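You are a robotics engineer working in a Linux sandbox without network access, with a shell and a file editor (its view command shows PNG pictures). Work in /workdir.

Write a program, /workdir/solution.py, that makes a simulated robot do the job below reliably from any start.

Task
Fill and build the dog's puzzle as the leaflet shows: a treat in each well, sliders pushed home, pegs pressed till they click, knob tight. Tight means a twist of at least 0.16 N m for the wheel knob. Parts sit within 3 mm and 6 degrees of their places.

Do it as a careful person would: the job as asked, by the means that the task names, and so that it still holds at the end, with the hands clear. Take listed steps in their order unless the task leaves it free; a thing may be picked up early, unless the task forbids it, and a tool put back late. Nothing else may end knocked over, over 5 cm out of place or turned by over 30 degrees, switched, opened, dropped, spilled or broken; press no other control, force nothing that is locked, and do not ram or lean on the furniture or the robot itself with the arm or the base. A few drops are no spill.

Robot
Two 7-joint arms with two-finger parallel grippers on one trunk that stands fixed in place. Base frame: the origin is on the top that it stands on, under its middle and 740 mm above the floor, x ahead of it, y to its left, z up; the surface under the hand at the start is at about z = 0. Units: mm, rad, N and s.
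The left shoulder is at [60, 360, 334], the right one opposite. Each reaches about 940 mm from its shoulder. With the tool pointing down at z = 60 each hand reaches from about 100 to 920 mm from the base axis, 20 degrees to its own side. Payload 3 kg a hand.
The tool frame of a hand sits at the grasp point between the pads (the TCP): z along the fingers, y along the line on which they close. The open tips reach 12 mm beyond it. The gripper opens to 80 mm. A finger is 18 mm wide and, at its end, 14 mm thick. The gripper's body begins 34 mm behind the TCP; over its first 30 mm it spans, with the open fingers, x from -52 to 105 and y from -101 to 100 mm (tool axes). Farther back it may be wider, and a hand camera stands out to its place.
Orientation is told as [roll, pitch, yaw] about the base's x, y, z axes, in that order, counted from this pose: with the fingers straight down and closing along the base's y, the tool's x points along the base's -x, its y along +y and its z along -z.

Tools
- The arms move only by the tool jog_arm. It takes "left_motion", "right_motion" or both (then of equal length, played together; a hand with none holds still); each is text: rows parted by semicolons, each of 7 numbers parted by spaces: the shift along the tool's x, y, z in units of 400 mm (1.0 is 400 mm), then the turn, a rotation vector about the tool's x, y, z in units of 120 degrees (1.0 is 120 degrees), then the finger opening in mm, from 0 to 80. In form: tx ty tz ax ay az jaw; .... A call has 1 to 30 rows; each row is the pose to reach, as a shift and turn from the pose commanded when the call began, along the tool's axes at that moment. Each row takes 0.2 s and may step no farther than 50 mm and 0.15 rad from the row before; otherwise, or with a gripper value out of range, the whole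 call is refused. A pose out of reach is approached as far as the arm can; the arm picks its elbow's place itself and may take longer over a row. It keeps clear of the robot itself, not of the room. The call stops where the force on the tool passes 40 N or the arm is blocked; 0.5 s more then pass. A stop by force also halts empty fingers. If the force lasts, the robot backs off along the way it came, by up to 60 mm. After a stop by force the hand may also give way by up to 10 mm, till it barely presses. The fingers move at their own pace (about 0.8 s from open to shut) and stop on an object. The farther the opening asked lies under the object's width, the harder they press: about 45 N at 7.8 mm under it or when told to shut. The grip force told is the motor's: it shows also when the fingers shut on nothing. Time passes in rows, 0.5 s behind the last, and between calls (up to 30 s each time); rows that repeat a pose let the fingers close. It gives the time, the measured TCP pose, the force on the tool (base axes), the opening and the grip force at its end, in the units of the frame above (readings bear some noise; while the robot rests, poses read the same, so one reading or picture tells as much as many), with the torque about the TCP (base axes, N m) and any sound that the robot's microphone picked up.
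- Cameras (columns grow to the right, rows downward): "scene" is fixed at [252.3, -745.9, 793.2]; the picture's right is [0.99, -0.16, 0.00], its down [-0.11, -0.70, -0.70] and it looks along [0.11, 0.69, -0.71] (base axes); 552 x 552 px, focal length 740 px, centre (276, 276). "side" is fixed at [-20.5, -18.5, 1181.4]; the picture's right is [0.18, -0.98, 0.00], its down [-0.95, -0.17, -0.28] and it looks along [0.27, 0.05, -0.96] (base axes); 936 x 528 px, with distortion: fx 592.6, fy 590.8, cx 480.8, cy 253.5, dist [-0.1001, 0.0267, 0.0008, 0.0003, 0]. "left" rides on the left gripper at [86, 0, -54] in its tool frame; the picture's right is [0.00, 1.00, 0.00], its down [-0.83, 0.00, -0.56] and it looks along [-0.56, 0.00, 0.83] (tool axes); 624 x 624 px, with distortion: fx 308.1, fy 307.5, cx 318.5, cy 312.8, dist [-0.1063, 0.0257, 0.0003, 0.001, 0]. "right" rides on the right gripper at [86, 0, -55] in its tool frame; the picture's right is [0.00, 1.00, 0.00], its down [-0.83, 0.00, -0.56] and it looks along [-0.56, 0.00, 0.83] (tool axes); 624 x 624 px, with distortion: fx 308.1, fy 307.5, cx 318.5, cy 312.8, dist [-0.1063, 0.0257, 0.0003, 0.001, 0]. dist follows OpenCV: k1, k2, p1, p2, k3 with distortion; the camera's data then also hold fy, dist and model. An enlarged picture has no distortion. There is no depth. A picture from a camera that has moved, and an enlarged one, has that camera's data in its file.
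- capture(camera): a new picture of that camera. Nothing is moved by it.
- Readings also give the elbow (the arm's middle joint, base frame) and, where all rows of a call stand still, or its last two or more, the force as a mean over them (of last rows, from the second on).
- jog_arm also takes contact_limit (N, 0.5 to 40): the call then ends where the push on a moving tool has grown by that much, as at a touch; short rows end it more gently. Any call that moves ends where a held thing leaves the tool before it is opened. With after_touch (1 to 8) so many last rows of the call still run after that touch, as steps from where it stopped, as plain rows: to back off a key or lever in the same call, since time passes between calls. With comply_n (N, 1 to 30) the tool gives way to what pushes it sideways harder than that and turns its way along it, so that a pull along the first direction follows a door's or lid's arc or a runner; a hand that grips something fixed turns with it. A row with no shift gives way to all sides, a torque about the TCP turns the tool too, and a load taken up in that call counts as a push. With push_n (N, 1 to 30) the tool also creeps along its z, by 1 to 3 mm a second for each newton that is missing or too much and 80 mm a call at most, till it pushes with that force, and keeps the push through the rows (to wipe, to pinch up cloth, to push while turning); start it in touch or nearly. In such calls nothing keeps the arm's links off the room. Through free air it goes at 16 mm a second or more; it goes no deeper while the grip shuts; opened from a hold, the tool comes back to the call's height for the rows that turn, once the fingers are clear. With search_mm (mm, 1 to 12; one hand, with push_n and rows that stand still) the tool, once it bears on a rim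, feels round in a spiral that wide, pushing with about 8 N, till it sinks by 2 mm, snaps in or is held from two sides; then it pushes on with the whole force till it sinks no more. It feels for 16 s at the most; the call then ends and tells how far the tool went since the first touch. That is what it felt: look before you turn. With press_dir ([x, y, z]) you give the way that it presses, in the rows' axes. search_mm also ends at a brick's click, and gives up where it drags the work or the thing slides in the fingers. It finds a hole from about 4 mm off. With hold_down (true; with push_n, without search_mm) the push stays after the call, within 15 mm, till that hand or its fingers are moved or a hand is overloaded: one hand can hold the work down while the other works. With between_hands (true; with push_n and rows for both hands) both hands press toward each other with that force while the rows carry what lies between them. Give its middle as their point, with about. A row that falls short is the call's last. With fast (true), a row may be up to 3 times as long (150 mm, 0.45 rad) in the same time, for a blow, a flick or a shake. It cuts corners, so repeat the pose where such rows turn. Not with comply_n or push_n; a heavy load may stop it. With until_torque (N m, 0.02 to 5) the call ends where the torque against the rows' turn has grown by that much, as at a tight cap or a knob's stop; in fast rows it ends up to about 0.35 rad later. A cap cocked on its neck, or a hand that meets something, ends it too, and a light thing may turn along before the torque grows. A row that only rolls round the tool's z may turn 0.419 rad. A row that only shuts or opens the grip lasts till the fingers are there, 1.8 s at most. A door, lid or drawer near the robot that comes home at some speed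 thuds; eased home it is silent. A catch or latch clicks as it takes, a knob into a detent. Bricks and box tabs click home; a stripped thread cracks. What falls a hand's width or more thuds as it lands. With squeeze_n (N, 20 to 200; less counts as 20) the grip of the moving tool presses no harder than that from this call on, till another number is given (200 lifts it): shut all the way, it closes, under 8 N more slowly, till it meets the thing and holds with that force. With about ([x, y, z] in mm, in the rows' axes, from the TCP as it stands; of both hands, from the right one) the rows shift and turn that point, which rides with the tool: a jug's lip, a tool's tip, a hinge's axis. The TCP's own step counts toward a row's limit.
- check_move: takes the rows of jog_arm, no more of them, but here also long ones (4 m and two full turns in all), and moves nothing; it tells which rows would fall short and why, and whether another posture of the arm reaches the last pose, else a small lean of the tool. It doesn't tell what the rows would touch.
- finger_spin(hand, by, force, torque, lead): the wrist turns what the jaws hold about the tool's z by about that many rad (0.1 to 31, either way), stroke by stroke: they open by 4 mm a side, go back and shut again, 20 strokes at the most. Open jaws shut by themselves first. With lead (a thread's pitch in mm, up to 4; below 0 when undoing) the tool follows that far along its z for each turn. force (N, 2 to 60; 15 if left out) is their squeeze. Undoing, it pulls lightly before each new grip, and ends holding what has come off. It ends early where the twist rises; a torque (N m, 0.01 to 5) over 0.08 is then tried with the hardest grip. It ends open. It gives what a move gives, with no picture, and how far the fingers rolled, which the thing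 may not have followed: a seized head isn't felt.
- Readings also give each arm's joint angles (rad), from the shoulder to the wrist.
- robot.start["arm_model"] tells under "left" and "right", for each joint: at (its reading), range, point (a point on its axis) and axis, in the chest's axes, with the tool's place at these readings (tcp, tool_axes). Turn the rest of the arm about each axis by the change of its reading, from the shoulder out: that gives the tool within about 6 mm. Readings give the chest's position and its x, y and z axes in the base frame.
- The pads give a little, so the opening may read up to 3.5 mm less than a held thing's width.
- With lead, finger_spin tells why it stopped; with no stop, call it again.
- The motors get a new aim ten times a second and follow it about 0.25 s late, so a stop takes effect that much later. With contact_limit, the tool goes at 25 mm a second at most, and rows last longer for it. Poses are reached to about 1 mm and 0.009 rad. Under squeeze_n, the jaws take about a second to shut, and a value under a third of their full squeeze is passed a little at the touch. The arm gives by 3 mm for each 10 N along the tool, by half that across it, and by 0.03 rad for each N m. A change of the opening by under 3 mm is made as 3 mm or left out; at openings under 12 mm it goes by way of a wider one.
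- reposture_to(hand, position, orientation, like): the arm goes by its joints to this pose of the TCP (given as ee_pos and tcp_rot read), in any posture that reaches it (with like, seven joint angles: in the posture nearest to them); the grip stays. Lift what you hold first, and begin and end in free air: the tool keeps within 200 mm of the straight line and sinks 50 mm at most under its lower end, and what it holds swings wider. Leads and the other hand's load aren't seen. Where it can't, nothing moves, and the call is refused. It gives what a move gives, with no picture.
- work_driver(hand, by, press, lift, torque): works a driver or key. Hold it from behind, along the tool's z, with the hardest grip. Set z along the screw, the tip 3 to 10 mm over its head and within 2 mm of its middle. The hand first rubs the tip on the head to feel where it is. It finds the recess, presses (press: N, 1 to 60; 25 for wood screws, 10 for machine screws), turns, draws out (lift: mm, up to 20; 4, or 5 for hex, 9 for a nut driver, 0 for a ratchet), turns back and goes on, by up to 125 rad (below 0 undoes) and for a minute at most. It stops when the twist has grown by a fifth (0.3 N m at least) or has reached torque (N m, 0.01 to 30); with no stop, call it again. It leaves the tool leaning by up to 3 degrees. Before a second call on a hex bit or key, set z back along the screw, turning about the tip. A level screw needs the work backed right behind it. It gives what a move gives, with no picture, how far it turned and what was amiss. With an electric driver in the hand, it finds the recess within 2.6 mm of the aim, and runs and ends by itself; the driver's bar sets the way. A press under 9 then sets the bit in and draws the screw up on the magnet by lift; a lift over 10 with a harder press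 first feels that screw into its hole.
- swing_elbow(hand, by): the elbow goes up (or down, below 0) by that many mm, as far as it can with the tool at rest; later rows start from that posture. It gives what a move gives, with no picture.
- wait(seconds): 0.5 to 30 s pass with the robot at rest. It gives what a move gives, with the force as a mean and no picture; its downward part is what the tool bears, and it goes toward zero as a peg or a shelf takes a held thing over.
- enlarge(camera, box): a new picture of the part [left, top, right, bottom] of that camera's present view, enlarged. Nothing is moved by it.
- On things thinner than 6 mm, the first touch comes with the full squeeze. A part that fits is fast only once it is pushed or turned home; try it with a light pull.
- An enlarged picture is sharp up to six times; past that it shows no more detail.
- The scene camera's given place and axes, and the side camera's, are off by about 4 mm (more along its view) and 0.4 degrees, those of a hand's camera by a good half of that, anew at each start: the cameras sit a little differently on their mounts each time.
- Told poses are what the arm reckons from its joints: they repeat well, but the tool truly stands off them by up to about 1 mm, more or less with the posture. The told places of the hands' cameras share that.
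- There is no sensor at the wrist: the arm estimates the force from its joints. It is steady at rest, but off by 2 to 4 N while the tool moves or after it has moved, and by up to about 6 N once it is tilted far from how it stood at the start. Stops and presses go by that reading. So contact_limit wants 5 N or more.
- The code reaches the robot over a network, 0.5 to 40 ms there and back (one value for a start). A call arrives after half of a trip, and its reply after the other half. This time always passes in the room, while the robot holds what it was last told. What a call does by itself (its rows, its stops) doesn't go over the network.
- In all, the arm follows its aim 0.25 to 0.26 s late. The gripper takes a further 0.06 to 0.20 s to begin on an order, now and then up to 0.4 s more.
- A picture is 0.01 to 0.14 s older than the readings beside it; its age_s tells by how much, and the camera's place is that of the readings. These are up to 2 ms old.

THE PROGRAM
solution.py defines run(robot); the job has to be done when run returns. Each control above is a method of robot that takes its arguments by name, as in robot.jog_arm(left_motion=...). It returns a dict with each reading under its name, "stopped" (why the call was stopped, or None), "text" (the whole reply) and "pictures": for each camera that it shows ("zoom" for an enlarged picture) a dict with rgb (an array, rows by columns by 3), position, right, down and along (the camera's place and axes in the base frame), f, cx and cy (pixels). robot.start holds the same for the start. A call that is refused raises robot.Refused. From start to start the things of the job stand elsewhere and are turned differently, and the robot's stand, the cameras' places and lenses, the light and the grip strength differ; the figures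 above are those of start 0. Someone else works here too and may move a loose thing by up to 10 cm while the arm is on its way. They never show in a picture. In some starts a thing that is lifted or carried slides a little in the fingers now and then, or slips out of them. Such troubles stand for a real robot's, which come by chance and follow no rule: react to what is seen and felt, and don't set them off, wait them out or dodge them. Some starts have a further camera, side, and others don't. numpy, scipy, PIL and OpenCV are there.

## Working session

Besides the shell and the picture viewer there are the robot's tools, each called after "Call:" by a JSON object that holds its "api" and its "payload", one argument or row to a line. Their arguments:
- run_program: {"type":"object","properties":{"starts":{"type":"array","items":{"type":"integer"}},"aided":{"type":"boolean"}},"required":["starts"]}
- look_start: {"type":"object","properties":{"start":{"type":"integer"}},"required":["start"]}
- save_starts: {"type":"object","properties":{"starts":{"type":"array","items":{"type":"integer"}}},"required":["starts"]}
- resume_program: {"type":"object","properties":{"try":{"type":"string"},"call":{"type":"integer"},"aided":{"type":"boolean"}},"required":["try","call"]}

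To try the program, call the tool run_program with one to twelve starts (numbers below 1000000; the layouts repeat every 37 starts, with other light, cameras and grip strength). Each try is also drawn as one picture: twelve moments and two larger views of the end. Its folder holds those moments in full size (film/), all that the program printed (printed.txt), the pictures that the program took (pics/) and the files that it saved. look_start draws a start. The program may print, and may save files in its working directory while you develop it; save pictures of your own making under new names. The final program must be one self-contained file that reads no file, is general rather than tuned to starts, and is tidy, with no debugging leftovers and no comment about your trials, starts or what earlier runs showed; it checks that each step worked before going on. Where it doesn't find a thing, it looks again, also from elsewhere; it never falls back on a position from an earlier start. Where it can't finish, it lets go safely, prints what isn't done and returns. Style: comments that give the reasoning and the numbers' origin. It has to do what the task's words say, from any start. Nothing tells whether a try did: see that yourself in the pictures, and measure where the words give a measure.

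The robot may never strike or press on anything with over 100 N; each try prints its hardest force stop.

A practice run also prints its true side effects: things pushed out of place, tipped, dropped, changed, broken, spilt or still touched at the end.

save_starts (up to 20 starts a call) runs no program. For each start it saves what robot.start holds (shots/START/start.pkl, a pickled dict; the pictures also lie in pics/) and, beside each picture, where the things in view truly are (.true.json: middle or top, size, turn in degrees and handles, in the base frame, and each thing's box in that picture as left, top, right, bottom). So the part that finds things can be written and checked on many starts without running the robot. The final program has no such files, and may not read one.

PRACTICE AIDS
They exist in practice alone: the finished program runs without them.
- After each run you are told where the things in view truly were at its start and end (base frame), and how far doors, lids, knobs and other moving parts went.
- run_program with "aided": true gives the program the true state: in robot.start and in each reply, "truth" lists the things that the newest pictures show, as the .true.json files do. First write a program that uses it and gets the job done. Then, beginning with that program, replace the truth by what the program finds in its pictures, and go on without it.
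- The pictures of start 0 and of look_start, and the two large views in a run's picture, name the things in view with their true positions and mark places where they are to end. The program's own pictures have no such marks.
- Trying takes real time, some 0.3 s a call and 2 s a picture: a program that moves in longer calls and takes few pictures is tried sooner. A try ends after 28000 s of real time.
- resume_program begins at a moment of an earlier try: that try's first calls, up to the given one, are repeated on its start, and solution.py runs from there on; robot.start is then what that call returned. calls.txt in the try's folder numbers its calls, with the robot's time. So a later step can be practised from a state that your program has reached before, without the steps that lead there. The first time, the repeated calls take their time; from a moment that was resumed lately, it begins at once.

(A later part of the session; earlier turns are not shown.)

```bash
cd /workdir; cat src/b_motion.py src/c_shapes.py
```

```text
# ---------------------------------------------------------------------------------------------
# The arms
# ---------------------------------------------------------------------------------------------

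WRIST = 207.0  # from the TCP back to the wrist, by the arm model
OUT_OF_REACH = "out of reach"


class Chain:
    """One arm's kinematics, from robot.start["arm_model"], for many poses at a time."""

    def __init__(self, model, chest):
        self.at = np.array(model["at"])
        self.limits = np.array(model["range"])
        self.points = np.array(model["point"]) + chest
        self.axes = np.array([unit(axis) for axis in model["axis"]])
        self.tcp = np.array(model["tcp"]) + chest
        self.tool = Rotation.from_matrix(np.array(model["tool_axes"]).T).as_matrix()
        self.shoulder = self.points[1]
        self.sense = np.sign(self.axes[0, 2])  # the two arms count their roll joints oppositely

    def forward(self, joints):
        """TCP, tool axes, and a point on and the direction of each joint's axis."""
        count = len(joints)
        spin, shift = np.tile(np.eye(3), (count, 1, 1)), np.zeros((count, 3))
        points, axes = np.zeros((count, 7, 3)), np.zeros((count, 7, 3))
        for i in range(7):
            points[:, i] = spin @ self.points[i] + shift
            axes[:, i] = spin @ self.axes[i]
            spin = spin @ turn(np.outer(joints[:, i] - self.at[i], self.axes[i]))
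            shift = points[:, i] - spin @ self.points[i]
        return spin @ self.tcp + shift, spin @ self.tool, points, axes

    def solve(self, positions, axes):
        """Elbow-up joints for these poses, and how far they stay from the limits (rad).

        The third joint is held at 0, which keeps the elbow at its highest. A pose that is
        not reached gets a margin of -1.
        """
        positions, axes = np.reshape(positions, (-1, 3)), np.reshape(axes, (-1, 3, 3))
        wrists = positions - WRIST * axes[:, :, 2]
        bearing = np.arctan2(wrists[:, 1] - self.shoulder[1], wrists[:, 0] - self.shoulder[0])
        yaws = np.arctan2(-axes[:, 0, 1], axes[:, 1, 1])
        middle = self.limits[6].mean()
        joints = np.tile([0.0, 0.2, 0.0, 2.2, 0.0, 0.8, 0.0], (len(positions), 1))
        joints[:, 0] = self.sense * bearing
        joints[:, 6] = wrap(self.sense * (bearing - yaws) - middle) + middle
        free = [0, 1, 3, 4, 5, 6]
        for _ in range(14):
            tcp, tool, points, lines = self.forward(joints)
            miss = np.hstack([(positions - tcp) / 300, rotvec_of(axes @ tool.transpose(0, 2, 1))])
            jacobian = np.concatenate([np.cross(lines, tcp[:, None] - points) / 300, lines], 2)
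            jacobian = jacobian[:, free]
            normal = jacobian @ jacobian.transpose(0, 2, 1) + 1e-3 * np.eye(6)
            step = np.linalg.solve(normal, jacobian @ miss[:, :, None])[:, :, 0]
            joints[:, free] += step / np.maximum(1, np.abs(step).max(1) / 0.5)[:, None]
        margin = np.minimum(joints - self.limits[:, 0], self.limits[:, 1] - joints).min(1)
        # An elbow under 0.55 rad is close to stretched (0.47), where the arm turns sluggish.
        margin = np.minimum(margin, joints[:, 3] - 0.55)
        return joints, np.where(np.linalg.norm(miss, axis=1) < 0.004, margin, -1.0)

    def strain(self, joints):
        """How likely the robot is to balk at these postures: 0 for easy ones, about 1 for bad.

        The bounds are where check_move begins to object: the wrist close to the mast or to the
        other arm's shoulder, bent across the forearm, or rolled far round while it reaches over
        to the other side, where the robot swings the elbow into the mast to spare the last joint.
        """
        tcp, _, points, _ = self.forward(joints)
        arm = np.stack([points[:, [3, 5]].mean(1), points[:, 5], points[:, 6], tcp], 1)[..., :2]
        mast = np.linalg.norm(arm, axis=2).min(1)
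        other = np.linalg.norm(arm[:, 1:3] - self.shoulder[:2] * [1, -1], axis=2).min(1)
        across = np.interp(joints[:, 0], (0.3, 0.8), (0, 1))
        return (np.interp(mast, (60, 130), (1, 0)) + np.interp(other, (195, 245), (1, 0))
                + np.interp(abs(joints[:, 4]), (1.0, 2.0), (0, 0.6))
                + np.interp(joints[:, 6], (-2.6, -1.9), (1, 0)) * across)


class Arm:
    """Moves one hand to poses in the base frame and keeps track of what it was told."""

    def __init__(self, link, name):
        self.link, self.name = link, name
        start = link.robot.start
        self.chain = Chain(start["arm_model"][name], np.array(start["chest position"]))
        self.jaw = float(np.clip(self.gap, 0, 80))
        self.aim, self.aim_axes = self.position, self.axes
        self.unsure = False

    def read(self, key):
        return self.link.readings[f"{self.name}_{key}"]

    @property
    def position(self):
        return np.array(self.read("ee_pos"), float)

    @property
    def axes(self):
        return Rotation.from_euler("xyz", self.read("tcp_rot")).as_matrix() @ FINGERS_DOWN

    @property
    def gap(self):
        return self.read("finger_gap")

    @property
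    def joints(self):
        return np.array(self.read("joint angles"), float)

    @property
    def twist(self):
        """How far the shoulder or the wrist is turned out of the posture that plans assume."""
        return max(abs(self.joints[2]), abs(self.joints[4]) - 0.8)

    def rows(self, poses):
        lines = []
        for position, axes, jaw in poses:
            shift = self.aim_axes.T @ (position - self.aim) / 400
            swing = rotvec_of(self.aim_axes.T @ axes) / math.radians(120)
            lines.append(" ".join(f"{value:.6f}" for value in (*shift, *swing, jaw)))
        return {f"{self.name}_motion": "; ".join(lines)}

    def track(self, share=1.0):
        """Rows count from the commanded pose, which isn't told: estimate it from readings."""
        self.aim = self.aim + share * (self.position - self.aim)
        self.aim_axes = turn(share * rotvec_of(self.axes @ self.aim_axes.T)) @ self.aim_axes

    def call(self, tool, **arguments):
        """A tool that moves this hand by itself."""
        reply = self.link.call(tool, hand=self.name, **arguments)
        self.track()
        self.unsure = True
        return reply

    def play(self, poses, touching=False, **options):
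        """Runs the poses as rows. The reply's "stopped" also tells if the arm fell short."""
        for first in range(0, len(poses), 30):
            part = poses[first:first + 30]
            reply = dict(self.link.call("jog_arm", **self.rows(part), **options))
            self.aim, self.aim_axes, self.jaw = part[-1]
            missed = (np.linalg.norm(self.position - self.aim) > 1.5
                      or angle_between(self.axes, self.aim_axes) > 0.03)
            if missed and OUT_OF_REACH in reply["text"]:
                reply["stopped"] = reply["stopped"] or OUT_OF_REACH
            if reply["stopped"] or "push_n" in options or "comply_n" in options:
                self.track()
                self.unsure = True
            elif not touching:
                # In free air a reading scatters by about 0.4 mm round the commanded pose.
                strayed = np.linalg.norm(self.position - self.aim) > 1.2
                self.track(1.0 if self.unsure or strayed else 0.3)
                self.unsure = False
            if reply["stopped"]:
                break
        return reply

    def straight(self, position=None, axes=None, jaw=None, step=40.0, swing=0.14):
        """Poses along a straight line from the aim, in steps of at most step and swing."""
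        position = self.aim if position is None else np.asarray(position, float)
        spin = np.zeros(3) if axes is None else rotvec_of(axes @ self.aim_axes.T)
        jaw = self.jaw if jaw is None else jaw
        shift = position - self.aim
        count = max(1, math.ceil(max(np.linalg.norm(shift) / step, np.linalg.norm(spin) / swing)))
        return [(self.aim + shift * k / count, turn(spin * k / count) @ self.aim_axes, jaw)
                for k in range(1, count + 1)]

    def go(self, position=None, axes=None, jaw=None, step=40.0, hold=0, **options):
        poses = self.straight(position, axes, jaw, step)
        return self.play(poses + poses[-1:] * hold, **options)

    def polar(self, position, axes, joints):
        """A pose as the wrist's radius and bearing from the shoulder, height, roll and lean."""
        yaw, lean = yaw_and_lean(axes)
        away = position - WRIST * axes[:, 2] - self.chain.shoulder
        roll = -self.chain.sense * joints[6]  # roughly; it tells which way round the wrist is
        return np.array([math.hypot(away[0], away[1]), heading(away), position[2],
                         roll + wrap(yaw - heading(away) - roll), lean])

    def pose_at(self, polar):
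        radius, bearing, height, roll, lean = polar
        axes = attitude(bearing + roll, lean)
        position = self.chain.shoulder + radius * level(bearing) + WRIST * axes[:, 2]
        position[2] = height
        return position, axes

    def corners(self, goal, height, inset):
        """The corners of a way to the goal: up, round the shoulder at this height, and down.

        Going round the shoulder keeps the wrist within its turn and the elbow from folding
        shut, which it does with the wrist nearer than about 320 mm. The inset (rad) swings the
        corners forward, away from the mast, and stands the tool upright between them.
        """
        ends = [self.polar(self.aim, self.aim_axes, self.joints),
                self.polar(goal.middle, goal.axes, self.chain.solve(goal.middle, goal.axes)[0][0])]
        vias = [end.copy() for end in ends if height]
        for via in vias:
            via[0], via[2] = np.clip(via[0], 340, 770), max(via[2], height)
            if inset:
                via[1], via[4] = via[1] - np.clip(via[1], -inset, inset), 0
        return [ends[0], *vias, ends[1]]

    def route(self, corners, pace):
        """Poses through the corners; pace is the share of the longest fast rows."""
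        poses = []
        if abs(self.aim_axes[2, 1]) > 0.03:  # the corners have the closing line level
            poses = [pose[:2] for pose in self.straight(*self.pose_at(corners[0]))]
        for a, b in zip(corners, corners[1:]):
            change = b - a
            angle = math.hypot(change[1] + change[3], change[4])
            swing = WRIST * math.hypot((change[1] + change[3]) * max(abs(a[4]), abs(b[4])),
                                       change[4])
            length = math.hypot(change[0], change[1] * max(a[0], b[0]), change[2]) + swing
            count = math.ceil(max(length / 150, angle / 0.45) / pace - 0.02)
            poses += [self.pose_at(a + change * k / count) for k in range(1, count + 1)]
        return poses or [self.pose_at(corners[-1])]

    def falls_short(self, poses):
        """Whether check_move, which also knows the robot's own body, objects to these poses."""
        picks = np.unique(np.linspace(0, len(poses) - 1, 30).astype(int))
        reply = self.link.robot.check_move(**self.rows([poses[k] for k in picks]))
        return "fall short" in reply["text"]

    def raise_elbow(self):
        """The elbow drifts sideways over many moves; it is put back up before it gets far."""
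        joints, margin = self.chain.solve(self.position, self.axes)
        if margin[0] > 0.03:
            elbows = self.chain.forward(np.array([joints[0], self.joints]))[2][:, 3]
            if np.linalg.norm(elbows[0] - elbows[1]) > 110:
                self.call("swing_elbow", by=float(elbows[0][2] - elbows[1][2]))

    def untwist(self):
        """Goes by the joints into the elbow-up posture, high over the table and straight ahead.

        The robot refuses to change its posture by much at once, so this takes small steps:
        first up, then round, then the wrist. The upper arm keeps a slant, as its roll can't be
        steered while it stands upright.
        """
        slant = math.copysign(0.35, self.joints[1])
        home = np.array([0, slant, 0, 1.5, 0, math.pi - 1.5 - slant, 0])
        for group in ([1, 3], [0, 2], [4, 5, 6]):
            start, goal = self.joints, self.joints
            goal[group] = home[group]
            steps = np.linspace(start, goal, math.ceil(abs(goal - start).max() / 0.4) + 1)[1:]
            for joints, position, axes in zip(steps, *self.chain.forward(steps)[:2]):
                orientation = Rotation.from_matrix(axes @ FINGERS_DOWN).as_euler("xyz")
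                with contextlib.suppress(self.link.robot.Refused):  # the next step may get through
                    self.call("reposture_to", position=position.tolist(),
                              orientation=orientation.tolist(), like=joints.tolist())


class Link:
    """The robot, with its latest readings."""

    def __init__(self, robot):
        self.robot = robot
        self.readings = dict(robot.start)

    def call(self, tool, **arguments):
        reply = getattr(self.robot, tool)(**arguments)
        self.readings.update(reply)
        return reply


# ---------------------------------------------------------------------------------------------
# Shapes. The sizes are measured in enlarged pictures, against the table top at z = 0.
# ---------------------------------------------------------------------------------------------

ANGLES = np.arange(96) * 2 * math.pi / 96
RADIAL = np.stack([np.cos(ANGLES), np.sin(ANGLES), 0 * ANGLES], 1)


def oblong(half_x, half_y, corner):
    """A rectangle with rounded corners, as its radius at each of the ANGLES."""
    low, high = np.zeros(len(ANGLES)), np.full(len(ANGLES), half_x + half_y)
    for _ in range(20):
        radius = (low + high) / 2
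        over = np.abs(radius[:, None] * RADIAL[:, :2]) - [half_x - corner, half_y - corner]
        outside = np.linalg.norm(np.maximum(over, 0), axis=1) > corner
        low, high = np.where(outside, low, radius), np.where(outside, radius, high)
    return low


def circle(x, y, z, radius):
    """An edge on a level face, as points and tangents."""
    radial = RADIAL[::3]
    return np.array([x, y, z]) + radius * radial, np.cross(UP, radial)


def segment(start, end):
    start, end = np.array(start, float), np.array(end, float)
    shares = np.linspace(0.05, 0.95, max(3, int(np.linalg.norm(end - start) / 6)))[:, None]
    return start + shares * (end - start), np.tile(unit(end - start), (len(shares), 1))


class Shape:
    """A solid stacked from level outlines (radius, height), with marks on its upper faces.

    Its own frame has z along its axis and the origin at half its height, or else at its foot.
    """

    def __init__(self, outlines, marks=(), window=None, centred=True):
        self.radii = np.array([np.broadcast_to(radius, ANGLES.shape) for radius, _ in outlines])
        heights = np.array([height for _, height in outlines], float)
        self.height, self.radius = heights[-1], self.radii.max()
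        origin = self.height / 2 * centred * UP
        self.levels = heights - origin[2]
        self.rings = self.radii[:, :, None] * RADIAL + self.levels[:, None, None] * UP
        self.hull = self.rings.reshape(-1, 3)
        self.slices = [self.rings[k:k + 2].reshape(-1, 3) for k in np.flatnonzero(np.diff(heights))]
        self.window = None if window is None else window[0] - origin
        around = np.roll(self.rings, -1, 1) - self.rings
        around /= np.linalg.norm(around, axis=2, keepdims=True)
        upward = self.rings[1:] - self.rings[:-1]
        faces = np.cross(around[:-1] + around[1:], upward)
        faces /= np.linalg.norm(faces, axis=2, keepdims=True)
        lids = np.tile(UP, (1, len(ANGLES), 1))
        stack = np.concatenate([-lids, faces, lids])
        middles = (self.rings + np.roll(self.rings, -1, 1)) / 2
        # Each edge point: place, tangent, the normals of the faces that meet there, and
        # whether it shows from any side (a crease or a mark) or only as part of the outline.
        edges = [(middles[k, ::2], around[k, ::2], stack[k, ::2], stack[k + 1, ::2], True)
                 for k in range(len(outlines))]
        for k, face in enumerate(faces):
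            count = int((self.levels[k + 1] - self.levels[k]) / 1.5)
            for share in (np.arange(count) + 0.5) / max(count, 1):
                edges.append((self.rings[k] + share * upward[k], upward[k], face,
                              np.roll(face, 1, 0), False))
        for points, tangents in [*marks, *([window] if window else [])]:
            top = np.tile(UP, (len(points), 1))
            edges.append((points - origin, tangents, top, top, True))
        self.points, self.tangents, self.left, self.right = (
            np.concatenate([edge[k] for edge in edges]) for k in range(4))
        self.tangents /= np.linalg.norm(self.tangents, axis=1, keepdims=True)
        self.sharp = np.concatenate([np.full(len(edge[0]), edge[4]) for edge in edges])

    def contains(self, points):
        """Whether the points lie at least 0.4 mm deep in the solid."""
        z = points[..., 2]
        row = np.interp(z + 0.4, self.levels + 1e-6 * np.arange(len(self.levels)),
                        np.arange(len(self.levels)))
        column = np.arctan2(points[..., 1], points[..., 0]) % (2 * math.pi) / ANGLES[1]
        radius = ndimage.map_coordinates(self.radii, [row, column], order=1, mode="nearest")
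        return (self.levels[0] + 0.4 < z) & (z < self.levels[-1] - 0.4) & (
            np.hypot(points[..., 0], points[..., 1]) < radius - 0.4)

    def edges(self, eye):
        """The edge points that an eye (own frame) sees, and their tangents."""
        sight = eye - self.points
        left, right = (np.einsum("ij,ij->i", face, sight) > 0 for face in (self.left, self.right))
        chosen = np.flatnonzero((left != right) | (self.sharp & left))
        sight = sight[chosen] / np.linalg.norm(sight[chosen], axis=1, keepdims=True)
        steps = np.linspace(1.5, 1.3 * self.height, 10)[:, None, None]
        chosen = chosen[~self.contains(self.points[chosen] + steps * sight).any(0)]
        return self.points[chosen], self.tangents[chosen]


BOARD_TOP = 31.0
WELL_FLOOR = 8.5
POST = (0.0, 40.0)
POST_TOP = 75.0
CONE_WELLS = {"red": (-54.0, -64.0), "yellow": (0.0, -64.0), "blue": (54.0, -64.0)}
WHEEL_WELLS = [(0.0, 71.0), (-26.8, 24.5), (26.8, 24.5)]
CHANNELS = (-118.0, 118.0)  # x of the sliders' channels, which run along the board's y
SLIDER_HOME, PEG_HOLE = 62.0, -8.0  # y in a channel
WELLS = WHEEL_WELLS + [(x, SLIDER_HOME) for x in CHANNELS] + list(CONE_WELLS.values())
WINDOW = 33.7  # from the wheel's middle to its window's, along the wheel's y


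def board_marks():
    marks = [circle(x, y, BOARD_TOP - 0.8, 15) for x, y in WELLS]
    for x, y in CONE_WELLS.values():
        marks += [circle(x, y, BOARD_TOP, radius) for radius in (19.3, 23.5)]
    for x in CHANNELS:
        marks.append(circle(x, PEG_HOLE, BOARD_TOP - 0.8, 4.8))
        for side in (-1, 1):
            marks += [segment((x + side * off, -91, 37.5), (x + side * off, 4, 37.5))
                      for off in (20.6, 26)]
            marks += [segment((x + side * off, 5, 40.6), (x + side * off, 88, 40.6))
                      for off in (15.3, 26)]
    return marks


BOARD = Shape([(oblong(155, 105, 14), 0), (oblong(155, 105, 14), BOARD_TOP - 0.6),
               (oblong(154.5, 104.5, 13.5), BOARD_TOP)], board_marks(), centred=False)
TREAT = Shape([(10, 0), (11, 1), (11, 12.7), (9, 15)], [circle(0, 0, 15, 5)])
WHEEL = Shape([(50.6, 0), (50.6, 5.3), (14.9, 5.3), (14.9, 20.7), (14, 22)],
              [circle(0, 0, 22, 5.1)], window=circle(0, WINDOW, 5.3, 12.2))
COLLAR = Shape([(11, 0), (12, 1), (12, 8), (11, 9)], [circle(0, 0, 9, 5.4)])
KNOB = Shape([(10, 0), (10, 3), (16.8, 3), (16.8, 16.2), (15.4, 19)])
KNOB_PITCH = 1.25
SLIDER = Shape([(oblong(20, 22, 5.9), 0), (oblong(20, 22, 5.9), 6), (oblong(7, 12.8, 2), 6),
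                (oblong(7, 12.8, 2), 25.5), (oblong(5.8, 11.6, 1), 27)])
PEG = Shape([(3.5, 0), (5, 2.2), (5, 12), (9, 12), (9, 29), (7, 32)])
CONE = Shape([(13.5, 0), (13.5, 7), (19, 7), (19, 10), (10.9, 25), (10.9, 38), (7.8, 41)])
PAD = Shape([(oblong(110, 55, 1), 0), (oblong(110, 55, 1), 8.5)])
RACK = Shape([(oblong(60, 14, 1), 0), (oblong(60, 14, 1), 20)])
```

```bash
cd /workdir; cat src/d_view.py src/e_colour.py
```

```text
# ---------------------------------------------------------------------------------------------
# Pictures, and fitting a shape's edges to them
# ---------------------------------------------------------------------------------------------

def box(xs, ys, zs):
    return np.array([[x, y, z] for x in xs for y in ys for z in zs], float)


def finger_blocks(gap):
    """Corner points of the fingers' parts in the tool frame, for an opening."""
    blocks = []
    for side in (-1, 1):
        for block in (box((-9, 9), (0.5, 14), (-9, 11.5)),
                      np.vstack([box((-9, 9), (6, 16), (-9,)), box((-11, 11), (12, 28), (-36,))])):
            blocks.append((block + [0, gap / 2, 0]) * [1, side, 1])
    return blocks


@dataclass
class Pose:
    """Where a shape's own frame lies."""
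    middle: np.ndarray
    axes: np.ndarray

    def to_base(self, points):
        return self.middle + np.asarray(points, float) @ self.axes.T

    def to_own(self, points):
        return (points - self.middle) @ self.axes

    def moved(self, twist):
        return Pose(self.middle + twist[:3], turn(twist[3:]) @ self.axes)

    def seen_from(self, other):
        return Pose(other.to_own(self.middle), other.axes.T @ self.axes)

    def carried_by(self, other):
        return Pose(other.to_base(self.middle), other.axes @ self.axes)

    @property
    def tilt(self):
        return math.acos(np.clip(self.axes[2, 2], -1, 1))

    @property
    def yaw(self):
        return heading(self.axes[:, 0])


class View:
    """A hand camera's picture, with the hand's pose and, once it is known, the camera's seat."""

    def __init__(self, picture, tool, gap, seat=None):
        self.rgb, self.tool, self.gap = picture["rgb"], tool, gap
        self.focal = np.array([picture["f"], picture.get("fy") or picture["f"]], float)
        self.centre = np.array([picture["cx"], picture["cy"]], float)
        self.dist = np.zeros(5) if picture.get("dist") is None else np.array(picture["dist"])
        self.camera = Pose(np.array(picture["position"]) if seat is None else tool.to_base(seat),
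                           np.array([picture[key] for key in ("right", "down", "along")]).T)
        # Logarithms make an edge count alike in light and shade; the 12 damps the grain in the
        # dark. Red against green counts double, as it parts the treats from the wood.
        red, green, blue = np.log(self.rgb.astype(np.float32) + 12).transpose(2, 0, 1)
        tones = np.dstack([(red + 2 * green + blue) / 4, 2 * (red - green), blue - green])
        self.tones = cv2.GaussianBlur(tones, (0, 0), 0.8)
        self.free = self.beside_the_hand()
        self.labels = None  # each pixel's material, once the wood's tone is known

    def project(self, points):
        own = self.camera.to_own(np.asarray(points, float))
        x, y = np.moveaxis(own[..., :2] / np.maximum(own[..., 2:], 1), -1, 0)
        k1, k2, p1, p2, k3 = self.dist
        r2 = np.minimum(x * x + y * y, 3.0)  # the lens model holds up to the picture's corners
        gain = 1 + r2 * (k1 + r2 * (k2 + r2 * k3))
        bent = np.stack([x * gain + 2 * p1 * x * y + p2 * (r2 + 2 * x * x),
                         y * gain + p1 * (r2 + 2 * y * y) + 2 * p2 * x * y], -1)
        return self.centre + self.focal * bent

    def on_level(self, pixels, height):
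        """Where the rays of these pixels meet a height."""
        bent = ((np.reshape(pixels, (-1, 1, 2)) - self.centre) / self.focal).astype(float)
        flat = cv2.undistortPoints(bent, np.eye(3), self.dist)[:, 0]
        rays = np.hstack([flat, np.ones((len(flat), 1))]) @ self.camera.axes.T
        return self.camera.middle + rays * (
            (height - self.camera.middle[2]) / np.minimum(rays[:, 2:], -1e-3))

    def scale(self, point):
        """Pixels for a millimetre at this point."""
        return self.focal[0] / max(self.camera.to_own(point)[2], 30)

    def cover(self, mask, points, value=1):
        """Paints the outline of a convex body into a mask."""
        pixels = np.clip(self.project(points), -5000, 5000).astype(np.float32)
        cv2.fillConvexPoly(mask, np.round(cv2.convexHull(pixels) * 8).astype(np.int32), value,
                           shift=3)

    def beside_the_hand(self):
        mask = np.ones(self.rgb.shape[:2], np.uint8)
        for block in finger_blocks(self.gap):
            self.cover(mask, self.tool.to_base(block), 0)
        mask[max(0, int(self.project(self.tool.to_base([22, 40, -34]))[1])):] = 0  # the palm
        size = 2 * round(1.5 * self.scale(self.tool.middle)) + 1
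        return cv2.erode(mask, np.ones((size, size), np.uint8), borderValue=1)

    def sample(self, image, pixels):
        """Image values at pixels (any array that ends in 2); 0 outside the picture."""
        grid = np.ascontiguousarray(pixels, np.float32).reshape(-1, pixels.shape[-2], 2)
        values = cv2.remap(image, grid, None, cv2.INTER_LINEAR)
        return values.reshape(pixels.shape[:-1] + image.shape[2:])

    def clear_of(self, covers):
        """A mask of the pixels that neither the hand nor one of these convex bodies hides."""
        free = self.free.copy()
        free[:4], free[-4:], free[:, :4], free[:, -4:] = 0, 0, 0, 0
        for body in covers:
            self.cover(free, body, 0)
        return free

    def shows(self, points, covers=()):
        """The share of the points that are in sight."""
        return self.sample(self.clear_of(covers), self.project(points)).mean()


class Probes:
    """Lines across a shape's predicted edges in one view, with the edge strength along them."""

    COUNT = 41

    def __init__(self, view, shape, pose, reach, covers=(), above=-20.0):
        own, tangents = shape.edges(pose.to_own(view.camera.middle))
        points = pose.to_base(own)
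        pixels = view.project(points)
        along = view.project(points + 0.1 * tangents @ pose.axes.T) - pixels
        along /= np.linalg.norm(along, axis=1, keepdims=True) + 1e-9
        free = view.clear_of(covers)
        seen = (view.sample(free, pixels) > 0) & (points[:, 2] > above)
        self.view = view
        self.own, self.points, self.pixels = own[seen], points[seen], pixels[seen]
        self.normals = along[seen, ::-1] * [-1, 1]
        self.step = max(0.4, 2 * reach * view.scale(pose.middle) / (self.COUNT - 1))
        self.strength = np.zeros((0, self.COUNT))
        if seen.any():
            self.strength = self.measure(along[seen], free)

    def measure(self, along, free):
        offsets = (np.arange(self.COUNT) - self.COUNT // 2) * self.step
        lines = self.pixels[:, None] + offsets[:, None] * self.normals[:, None]
        tones = sum(self.view.sample(self.view.tones, lines + side * along[:, None])
                    for side in (-1.5, 0, 1.5)) / 3
        slope = np.linalg.norm(np.gradient(tones, axis=1), axis=2) / min(self.step, 1.5)
        slope *= self.view.sample(free, lines) > 0
        # Each clear edge becomes a peak near 1, whatever its contrast; the wood's grain and
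        # the picture's noise, with slopes of about 0.01 a pixel, stay low.
        nearby = ndimage.maximum_filter1d(slope, 2 * math.ceil(3 / self.step) + 1, axis=1)
        return (slope / (nearby + 1e-6)) ** 2 * nearby ** 2 / (nearby ** 2 + 0.025 ** 2)

    def rates(self, middle, twists):
        """How many steps each edge point moves along its line for each twist."""
        shifts = twists[:, None, :3] + np.cross(twists[:, None, 3:], self.points - middle)
        moved = self.view.project(self.points + 0.01 * shifts) - self.pixels
        return np.einsum("kij,ij->ik", moved, self.normals) / (0.01 * self.step)

    def nearest_peaks(self, width):
        """Offset (steps) and strength of the edge within this many pixels of the prediction."""
        middle, rows = self.COUNT // 2, np.arange(len(self.strength))
        closeness = np.exp(-0.5 * ((np.arange(self.COUNT) - middle) * self.step / width) ** 2)
        index = np.clip((self.strength * closeness).argmax(1), 1, self.COUNT - 2)
        for _ in range(3):
            before, at, after = (self.strength[rows, index + k] for k in (-1, 0, 1))
            index = np.clip(index + (after > at) - (before > np.maximum(at, after)), 1,
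                            self.COUNT - 2)
        before, at, after = (self.strength[rows, index + k] for k in (-1, 0, 1))
        fraction = np.clip((before - after) / (2 * np.minimum(before - 2 * at + after, -1e-6)),
                           -1, 1)
        return index + fraction - middle, at * closeness[index]


def shifts(*directions):
    return [np.r_[direction, 0, 0, 0] for direction in directions]


def swings(*directions):
    return [np.r_[0, 0, 0, direction] for direction in directions]


def vote(strength, rates, spread, random):
    """The change of pose that most edge points agree on, by narrowing random draws."""
    rows, middle = np.arange(len(strength)), strength.shape[1] // 2
    mean = np.zeros(rates.shape[1])
    for blur in (2.0, 1.4, 1.0, 0.6):
        smooth = ndimage.gaussian_filter1d(strength, blur, axis=1)
        smooth[:, [0, -1]] = smooth.mean()
        draws = random.multivariate_normal(mean, spread, 300, method="cholesky")
        draws[0] = mean
        index = np.clip(np.rint(draws @ rates.T).astype(int) + middle, 0, 2 * middle)
        scores = smooth[rows, index].mean(1) - 0.002 * (draws ** 2).sum(1)
        best = draws[np.argsort(-scores)[:25]]
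        mean = best[:4].mean(0)
        spread = 0.1 * spread + (best - mean).T @ (best - mean) / len(best)
    return mean


def fit(views, shape, pose, twists, reaches=(5.0, 2.0), covers=(), above=-20.0):
    """Moves the pose along the twists (each one likely step) till its edges meet the pictures'.

    Edges behind the covers (convex bodies) or sunk below a height are left out. Gives the pose
    and a score from 0 to 1: the share of edge points that lie on an edge.
    """
    twists, random = np.array(twists, float), np.random.default_rng(0)
    for reach in (*reaches, None, None):
        probes = [Probes(view, shape, pose, reach or 1.5, covers, above) for view in views]
        rates = np.vstack([p.rates(pose.middle, twists) for p in probes if len(p.points)]
                          or [np.zeros((0, len(twists)))])
        if len(rates) < 20:
            return pose, 0.0
        if reach:
            spread = np.linalg.inv(rates.T @ rates / len(rates) / 6 ** 2 + np.eye(len(twists)))
            change = vote(np.vstack([p.strength for p in probes]), rates, spread, random)
        else:
            peaks = [p.nearest_peaks(max(1.2, 0.35 * p.view.scale(pose.middle))) for p in probes]
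            offsets, weights = (np.concatenate(part) for part in zip(*peaks))
            weighted = rates.T * weights
            change = np.linalg.solve(weighted @ rates + 4 * np.eye(len(twists)), weighted @ offsets)
        pose = pose.moved(change @ twists)
    return pose, float(weights.mean())


X_AXIS, Y_AXIS = np.eye(3)[:2]
LEVEL_FREEDOM = shifts(3 * X_AXIS, 3 * Y_AXIS) + swings(0.02 * UP)


def fit_board(views, board, covers=()):
    """The board's pose and score near a guess.

    A board that is shifted along its rails still matches half of its edges, so a fit that
    isn't plainly good is begun again from all round.
    """
    best = fit(views, BOARD, board, LEVEL_FREEDOM, (6, 2), covers)
    for angle in np.arange(8) * math.pi / 4:
        if best[1] < 0.68:
            start = Pose(board.middle + 10 * level(angle), board.axes)
            trial = fit(views, BOARD, start, LEVEL_FREEDOM, (8, 3), covers)
            best = trial if trial[1] > best[1] + 0.02 else best
    return best


class OpenFingers:
    """The edges that a hand's camera sees of its own fingers, wide open (tool frame)."""

    ENDS = np.array([[(7.3, 50.2, -4.6), (7.3, 50.2, 10.8)], [(7.3, 41, 10.9), (7.3, 50, 10.9)],
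                     [(7.3, 55.5, -4.6), (7.3, 55.5, 10.8)],
                     [(7.3, 56.9, -4.6), (7.3, 65.9, -17.8)],
                     [(7.3, 48.9, -4.6), (-10.7, 48.9, -4.6)],
                     [(-10.7, 41, -4.1), (-10.7, 48, -4.1)],
                     [(-10.7, 48.6, -4.6), (-10.7, 57, -20.8)]])

    def edges(self, _eye):
        lines = np.vstack([self.ENDS, self.ENDS * [1, -1, 1]])
        return (np.vstack([np.linspace(a, b, 11)[1:-1] for a, b in lines]),
                np.repeat([unit(b - a) for a, b in lines], 9, axis=0))


def camera_seat(view):
    """Where the camera sits in the tool's frame.

    Its told place is off by about 2 mm. Measured against the fingers, most of the error of its
    told axes drops out as well, since the work is about as far off as they are.
    """
    view.free[:] = 1
    freedom = shifts(*2.5 * view.tool.axes.T)
    tool, score = fit([view], OpenFingers(), view.tool, freedom, (7, 3, 1.5))
    if score < 0.6:
        raise Trouble("a camera doesn't make out its own fingers")
    return tool.to_own(view.camera.middle)

# ---------------------------------------------------------------------------------------------
# Colours
# ---------------------------------------------------------------------------------------------

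# Each material from light to shade: log brightness, red less green, blue less green, all
# counted from the table's wood, which takes out a camera's exposure and colour cast.
MATERIALS = {
    "wood": [(0.35, -0.11, 0.08), (-0.2, 0.04, -0.04), (-1.4, 0.14, -0.03)],
    "treat": [(0.0, 0.17, -0.03), (-0.9, 0.38, -0.16), (-1.5, 0.55, 0.12)],
    "rack": [(-0.45, 0.15, 0.08), (-1.4, 0.27, 0.05)],
    "orange": [(0.15, 0.2, -0.2), (-0.6, 0.55, -0.6), (-1.5, 0.9, -0.3)],
    "red": [(-0.3, 0.7, 0.3), (-1.5, 1.35, 0.2)],
    "yellow": [(0.4, -0.16, -0.5), (-0.3, 0.02, -1.05), (-1.1, 0.2, -0.9)],
    "blue": [(-0.2, -0.5, 0.85), (-0.9, -0.7, 1.0), (-1.5, -0.45, 0.8)],
    "purple": [(-0.1, 0.05, 0.85), (-0.6, 0.28, 1.2), (-1.3, 0.4, 1.1)],
    "teal": [(0.1, -0.6, 0.38), (-0.4, -1.2, 0.38), (-1.4, -1.1, 0.38), (-2.0, -0.6, 0.38)],
    "black": [(-0.9, -0.18, 0.35), (-2.4, -0.22, 0.37)],
    "pale": [(0.75, -0.26, 0.39), (-0.4, -0.18, 0.32), (0.4, -0.2, 0.26), (-0.2, -0.13, 0.17)],
}
SHADED_TREAT = ("treat", "rack", "orange")  # what a treat passes for down in a well
TONE_STEP = np.array([0.1, 0.02, 0.03])  # about the scatter of one material's tones
TONE_LOW, TONE_HIGH = np.array([-3.0, -1.5, -1.4]), np.array([1.0, 1.6, 1.5])


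def material_table():
    """The nearest material (from 1 up) for each cell of tones."""
    seeds = np.zeros(((TONE_HIGH - TONE_LOW) / TONE_STEP + 1).astype(int), np.uint8)
    for number, path in enumerate(MATERIALS.values(), 1):
        for a, b in zip(path, path[1:]):
            cells = np.rint((np.linspace(a, b, 50) - TONE_LOW) / TONE_STEP).astype(int)
            seeds[tuple(cells.T)] = number
    nearest = ndimage.distance_transform_edt(seeds == 0, return_distances=False,
                                             return_indices=True)
    return seeds[tuple(nearest)]


MATERIAL_TABLE = material_table()


def wood_tone(view):
    """The median tone of the table top."""
    pixels = np.mgrid[0:view.free.shape[1]:6, 0:view.free.shape[0]:6].reshape(2, -1).T
    tones = view.tones[pixels[:, 1], pixels[:, 0]] / [1, 2, 1]
    x, y, _ = view.on_level(pixels, 0).T
    wood = ((0 < x) & (x < 750) & (abs(y) < 600) & (view.free[pixels[:, 1], pixels[:, 0]] > 0)
            & (abs(tones[:, 1] - 0.28) < 0.18) & (tones[:, 2] < -0.25))  # as any camera shows it
    if wood.mean() < 0.1:
        raise Trouble("too little of the table is seen")
    return np.median(tones[wood], axis=0)


def label_materials(view, wood):
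    """Each pixel's material; 0 where the hand is in the way."""
    tones = np.clip(view.tones / [1, 2, 1] - wood, TONE_LOW, TONE_HIGH - TONE_STEP)
    cells = np.rint((tones - TONE_LOW) / TONE_STEP).astype(np.int16)
    return MATERIAL_TABLE[cells[..., 0], cells[..., 1], cells[..., 2]] * view.free


def made_of(labels, *names):
    numbers = [list(MATERIALS).index(name) + 1 for name in names]
    return np.isin(labels, numbers).astype(np.uint8)


def share(view, points, *names):
    """The share of these points at which a view shows one of the materials."""
    matches = made_of(view.labels, *names).astype(np.float32)
    return view.sample(matches, view.project(points)).mean(-1)
```

```bash
cd /workdir; cat src/f_find.py
```

```text
# ---------------------------------------------------------------------------------------------
# The parts, their places, and finding a part in a picture
# ---------------------------------------------------------------------------------------------

@dataclass(eq=False)
class Kind:
    """A sort of loose part."""
    name: str
    count: int
    shape: Shape
    materials: tuple  # its own, then those that it may pass for where it shines or is shaded
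    grip: float  # the height above its foot at which the pads are to bear
    widths: tuple  # there, along its own x, and along y too if it is not round
    tilts: tuple = ()  # the turns (degrees, about its own x and y) at which it can also lie
    period: float = 0.0  # the turn about its axis after which it looks the same; 0 for any

    @property
    def lying(self):
        """The tilt at which it lies on its side, if it is round and can."""
        tilts = [x for x, _ in self.tilts if 90 <= x < 180 and not self.period]
        return math.radians(tilts[0]) if tilts else None

    def rests(self):
        """The axes of all the ways it may lie, in steps that the edge fit can bridge."""
        upright = np.arange(0, self.period - 0.01, math.radians(15)) if self.period else [0]
        found = [turn_z(yaw) for yaw in upright]
        for tilt in self.tilts:
            yaws = np.arange(0, 6.2, math.radians(15)) if tilt[0] < 180 else [0]
            found += [turn_z(yaw) @ turn(np.radians([*tilt, 0])) for yaw in yaws]
        return found

    def resting(self, place, axes, floor):
        """The pose over this place with the lowest point on the floor."""
        depth = -(self.shape.hull @ axes[2]).min()
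        return Pose(np.array([place[0], place[1], floor + depth]), axes)


# A treat may also lean on an edge. A fallen cone or slider lies on its rim and its head, which
# gives the odd angles.
KINDS = {kind.name: kind for kind in [
    Kind("wheel", 1, WHEEL, ("pale",), 14.5, (29.8,), (), 2 * math.pi),
    Kind("slider", 2, SLIDER, ("orange", "treat"), 16.5, (14, 25.6), ((115, 0), (0, 124)),
         math.pi),
    Kind("red cone", 1, CONE, ("red", "orange", "treat"), 30, (21.8,), ((106, 0),)),
    Kind("yellow cone", 1, CONE, ("yellow",), 30, (21.8,), ((106, 0),)),
    Kind("blue cone", 1, CONE, ("blue",), 30, (21.8,), ((106, 0),)),
    Kind("knob", 1, KNOB, ("purple",), 11, (33.6,), ((90, 0), (180, 0))),
    Kind("treat", 8, TREAT, ("treat", "orange", "red"), 11, (22,), ((35, 0), (90, 0), (180, 0))),
    Kind("peg", 2, PEG, ("pale",), 23, (18,), ((90, 0), (180, 0))),
    Kind("collar", 1, COLLAR, ("black",), 8.5, (24,), ((90, 0),)),
]}


@dataclass(eq=False)
class Thing:
    kind: Kind
    pose: Pose

    def carried_by(self, frame):
        return Thing(self.kind, self.pose.carried_by(frame))

    def bodies(self):
        """Its convex pieces."""
        return [self.pose.to_base(piece) for piece in self.kind.shape.slices]

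    @property
    def foot(self):
        return self.pose.to_base(self.kind.shape.hull)[:, 2].min()

    @property
    def top(self):
        return self.pose.to_base(self.kind.shape.hull)[:, 2].max()

    def outline(self, view):
        mask = np.zeros_like(view.free)
        for body in self.bodies():
            view.cover(mask, body)
        if self.kind.shape.window is not None:
            view.cover(mask, self.pose.to_base(self.kind.shape.window), 0)
        return mask & view.free


@dataclass
class Place:
    """Where a part belongs: its foot in the board's frame."""
    name: str
    kind: Kind
    home: tuple
    entry: tuple  # where the hand lets it go, to be screwed, pushed or pressed home from there
    rim: float  # the height at which it may first touch something on its way down

    def thing(self, foot):
        return Thing(self.kind, self.kind.resting(foot, np.eye(3), foot[2]))


def leaflet_places():
    """In the leaflet's order. The wheel's window lies over the far well, along the board's y."""
    def place(name, kind, home, rim, entry=None):
        return Place(name, KINDS[kind], home, entry or home, rim)

    lips, sides = 41.0, list(zip(("first", "second"), CHANNELS))
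    stack = BOARD_TOP + np.cumsum([0, WHEEL.height, COLLAR.height])
    return [
        *(place(f"treat {number}", "treat", (*well, WELL_FLOOR), lips)
          for number, well in enumerate(WELLS, 1)),
        place("wheel", "wheel", (*POST, stack[0]), POST_TOP),
        place("collar", "collar", (*POST, stack[1]), POST_TOP),
        place("knob", "knob", (*POST, stack[2]), POST_TOP, (*POST, 70.0)),  # the thread's start
        # A slider drops in where the channel has no lips, short of the peg's hole.
        *(place(f"{side} slider", "slider", (x, SLIDER_HOME, BOARD_TOP), lips, (x, -45, BOARD_TOP))
          for side, x in sides),
        # A peg's 12 mm shank goes in freely but for the last 5.6 mm.
        *(place(f"{side} peg", "peg", (x, PEG_HOLE, BOARD_TOP - 12), lips,
                (x, PEG_HOLE, BOARD_TOP - 6)) for side, x in sides),
        *(place(f"{colour} cone", f"{colour} cone", (*well, BOARD_TOP - 7), BOARD_TOP)
          for colour, well in CONE_WELLS.items()),
    ]


PLACES = leaflet_places()


def centroid(mask):
    moments = cv2.moments(mask, True)
    return np.array([moments["m10"], moments["m01"]]) / max(moments["m00"], 1)


def patch_near(view, kind, guess):
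    """The pixels of a kind's colours round the guess, following their middle a little way."""
    scale, centre = view.scale(guess), view.project(guess)
    size = np.ones((max(1, round(scale)),) * 2, np.uint8)
    mask = cv2.morphologyEx(made_of(view.labels, *kind.materials), cv2.MORPH_OPEN, size)
    reach = np.linalg.norm(kind.shape.hull, axis=1).max() + 2
    for slack in (6, 3, 1):
        disc = np.zeros_like(mask)
        cv2.circle(disc, [int(value) for value in centre], int((reach + slack) * scale), 1, -1)
        patch = mask & disc
        centre = centroid(patch) if patch.any() else centre
    return patch


def overlap(outline, patch):
    return cv2.countNonZero(outline & patch) / max(cv2.countNonZero(outline | patch), 1)


def refine(view, thing, floors):
    """Fits a thing's edges and sets it on the nearest of the floors. Gives the edge score."""
    kind, pose = thing.kind, thing.pose
    sight = unit(pose.middle - view.camera.middle)
    across = unit(np.cross(UP, pose.axes[:, 2]) + 1e-6 * X_AXIS)
    flat = abs(pose.axes[2, 2]) > 0.999
    turns = swings(0.2 * UP) if kind.period or not flat else []
    if kind.name == "treat":
        turns = swings(0.25 * across, 0.25 * np.cross(pose.axes[:, 2], across))
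    level_shifts = shifts(2 * X_AXIS, 2 * Y_AXIS)
    thing.pose, _ = fit([view], kind.shape, pose, level_shifts + shifts(5 * sight) + turns,
                        (4.0, 2.0))
    if kind.name == "treat" and abs(thing.pose.axes[2, 2]) > math.cos(0.2):
        thing.pose.axes, turns = pose.axes if flat else np.eye(3), []
    # Only its size tells how far off it is, to 1 % or so: only from close by does that
    # outweigh the likeliest floor.
    doubt = 0.025 * np.linalg.norm(pose.middle - view.camera.middle)
    floor = min(floors, key=lambda height: abs(height - thing.foot) + doubt * (height != floors[0]))
    thing.pose.middle = thing.pose.middle + sight * (floor - thing.foot) / sight[2]
    thing.pose, score = fit([view], kind.shape, thing.pose, level_shifts + turns, ())
    return score


def locate(view, kind, guess, floors, least, known=None):
    """The thing of this kind near the guess in an enlarged view, or None.

    Each way it may lie is laid over the patch of its colour, and those that match best have
    their edges fitted, after the pose known from an earlier look and the upright one. The
    product of edge score and overlap has to reach the least that is asked.
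    """
    patch = patch_near(view, kind, guess)
    if not patch.any():
        return None
    centre, trials = centroid(patch), []
    for axes in ([known.axes] if known else []) + kind.rests():
        thing = Thing(kind, kind.resting(guess, axes, floors[0]))
        for _ in range(2):
            seen, wanted = view.on_level([centroid(thing.outline(view)), centre],
                                         thing.pose.middle[2])
            thing.pose.middle = thing.pose.middle + np.clip(wanted - seen, -25, 25)
        trials.append((overlap(thing.outline(view), patch), thing))
    first = bool(known) + (not kind.period)
    trials[first:] = sorted(trials[first:], key=lambda trial: -trial[0])
    best, best_score = None, 0.0
    for _, thing in trials[:17 if kind.name == "treat" else 8]:  # a treat looks alike all round
        score = refine(view, thing, floors) * overlap(thing.outline(view), patch)
        if score > best_score + 0.01:
            best, best_score = thing, score
        if best_score > 0.72:
            break
    return best if best_score > least else None
```

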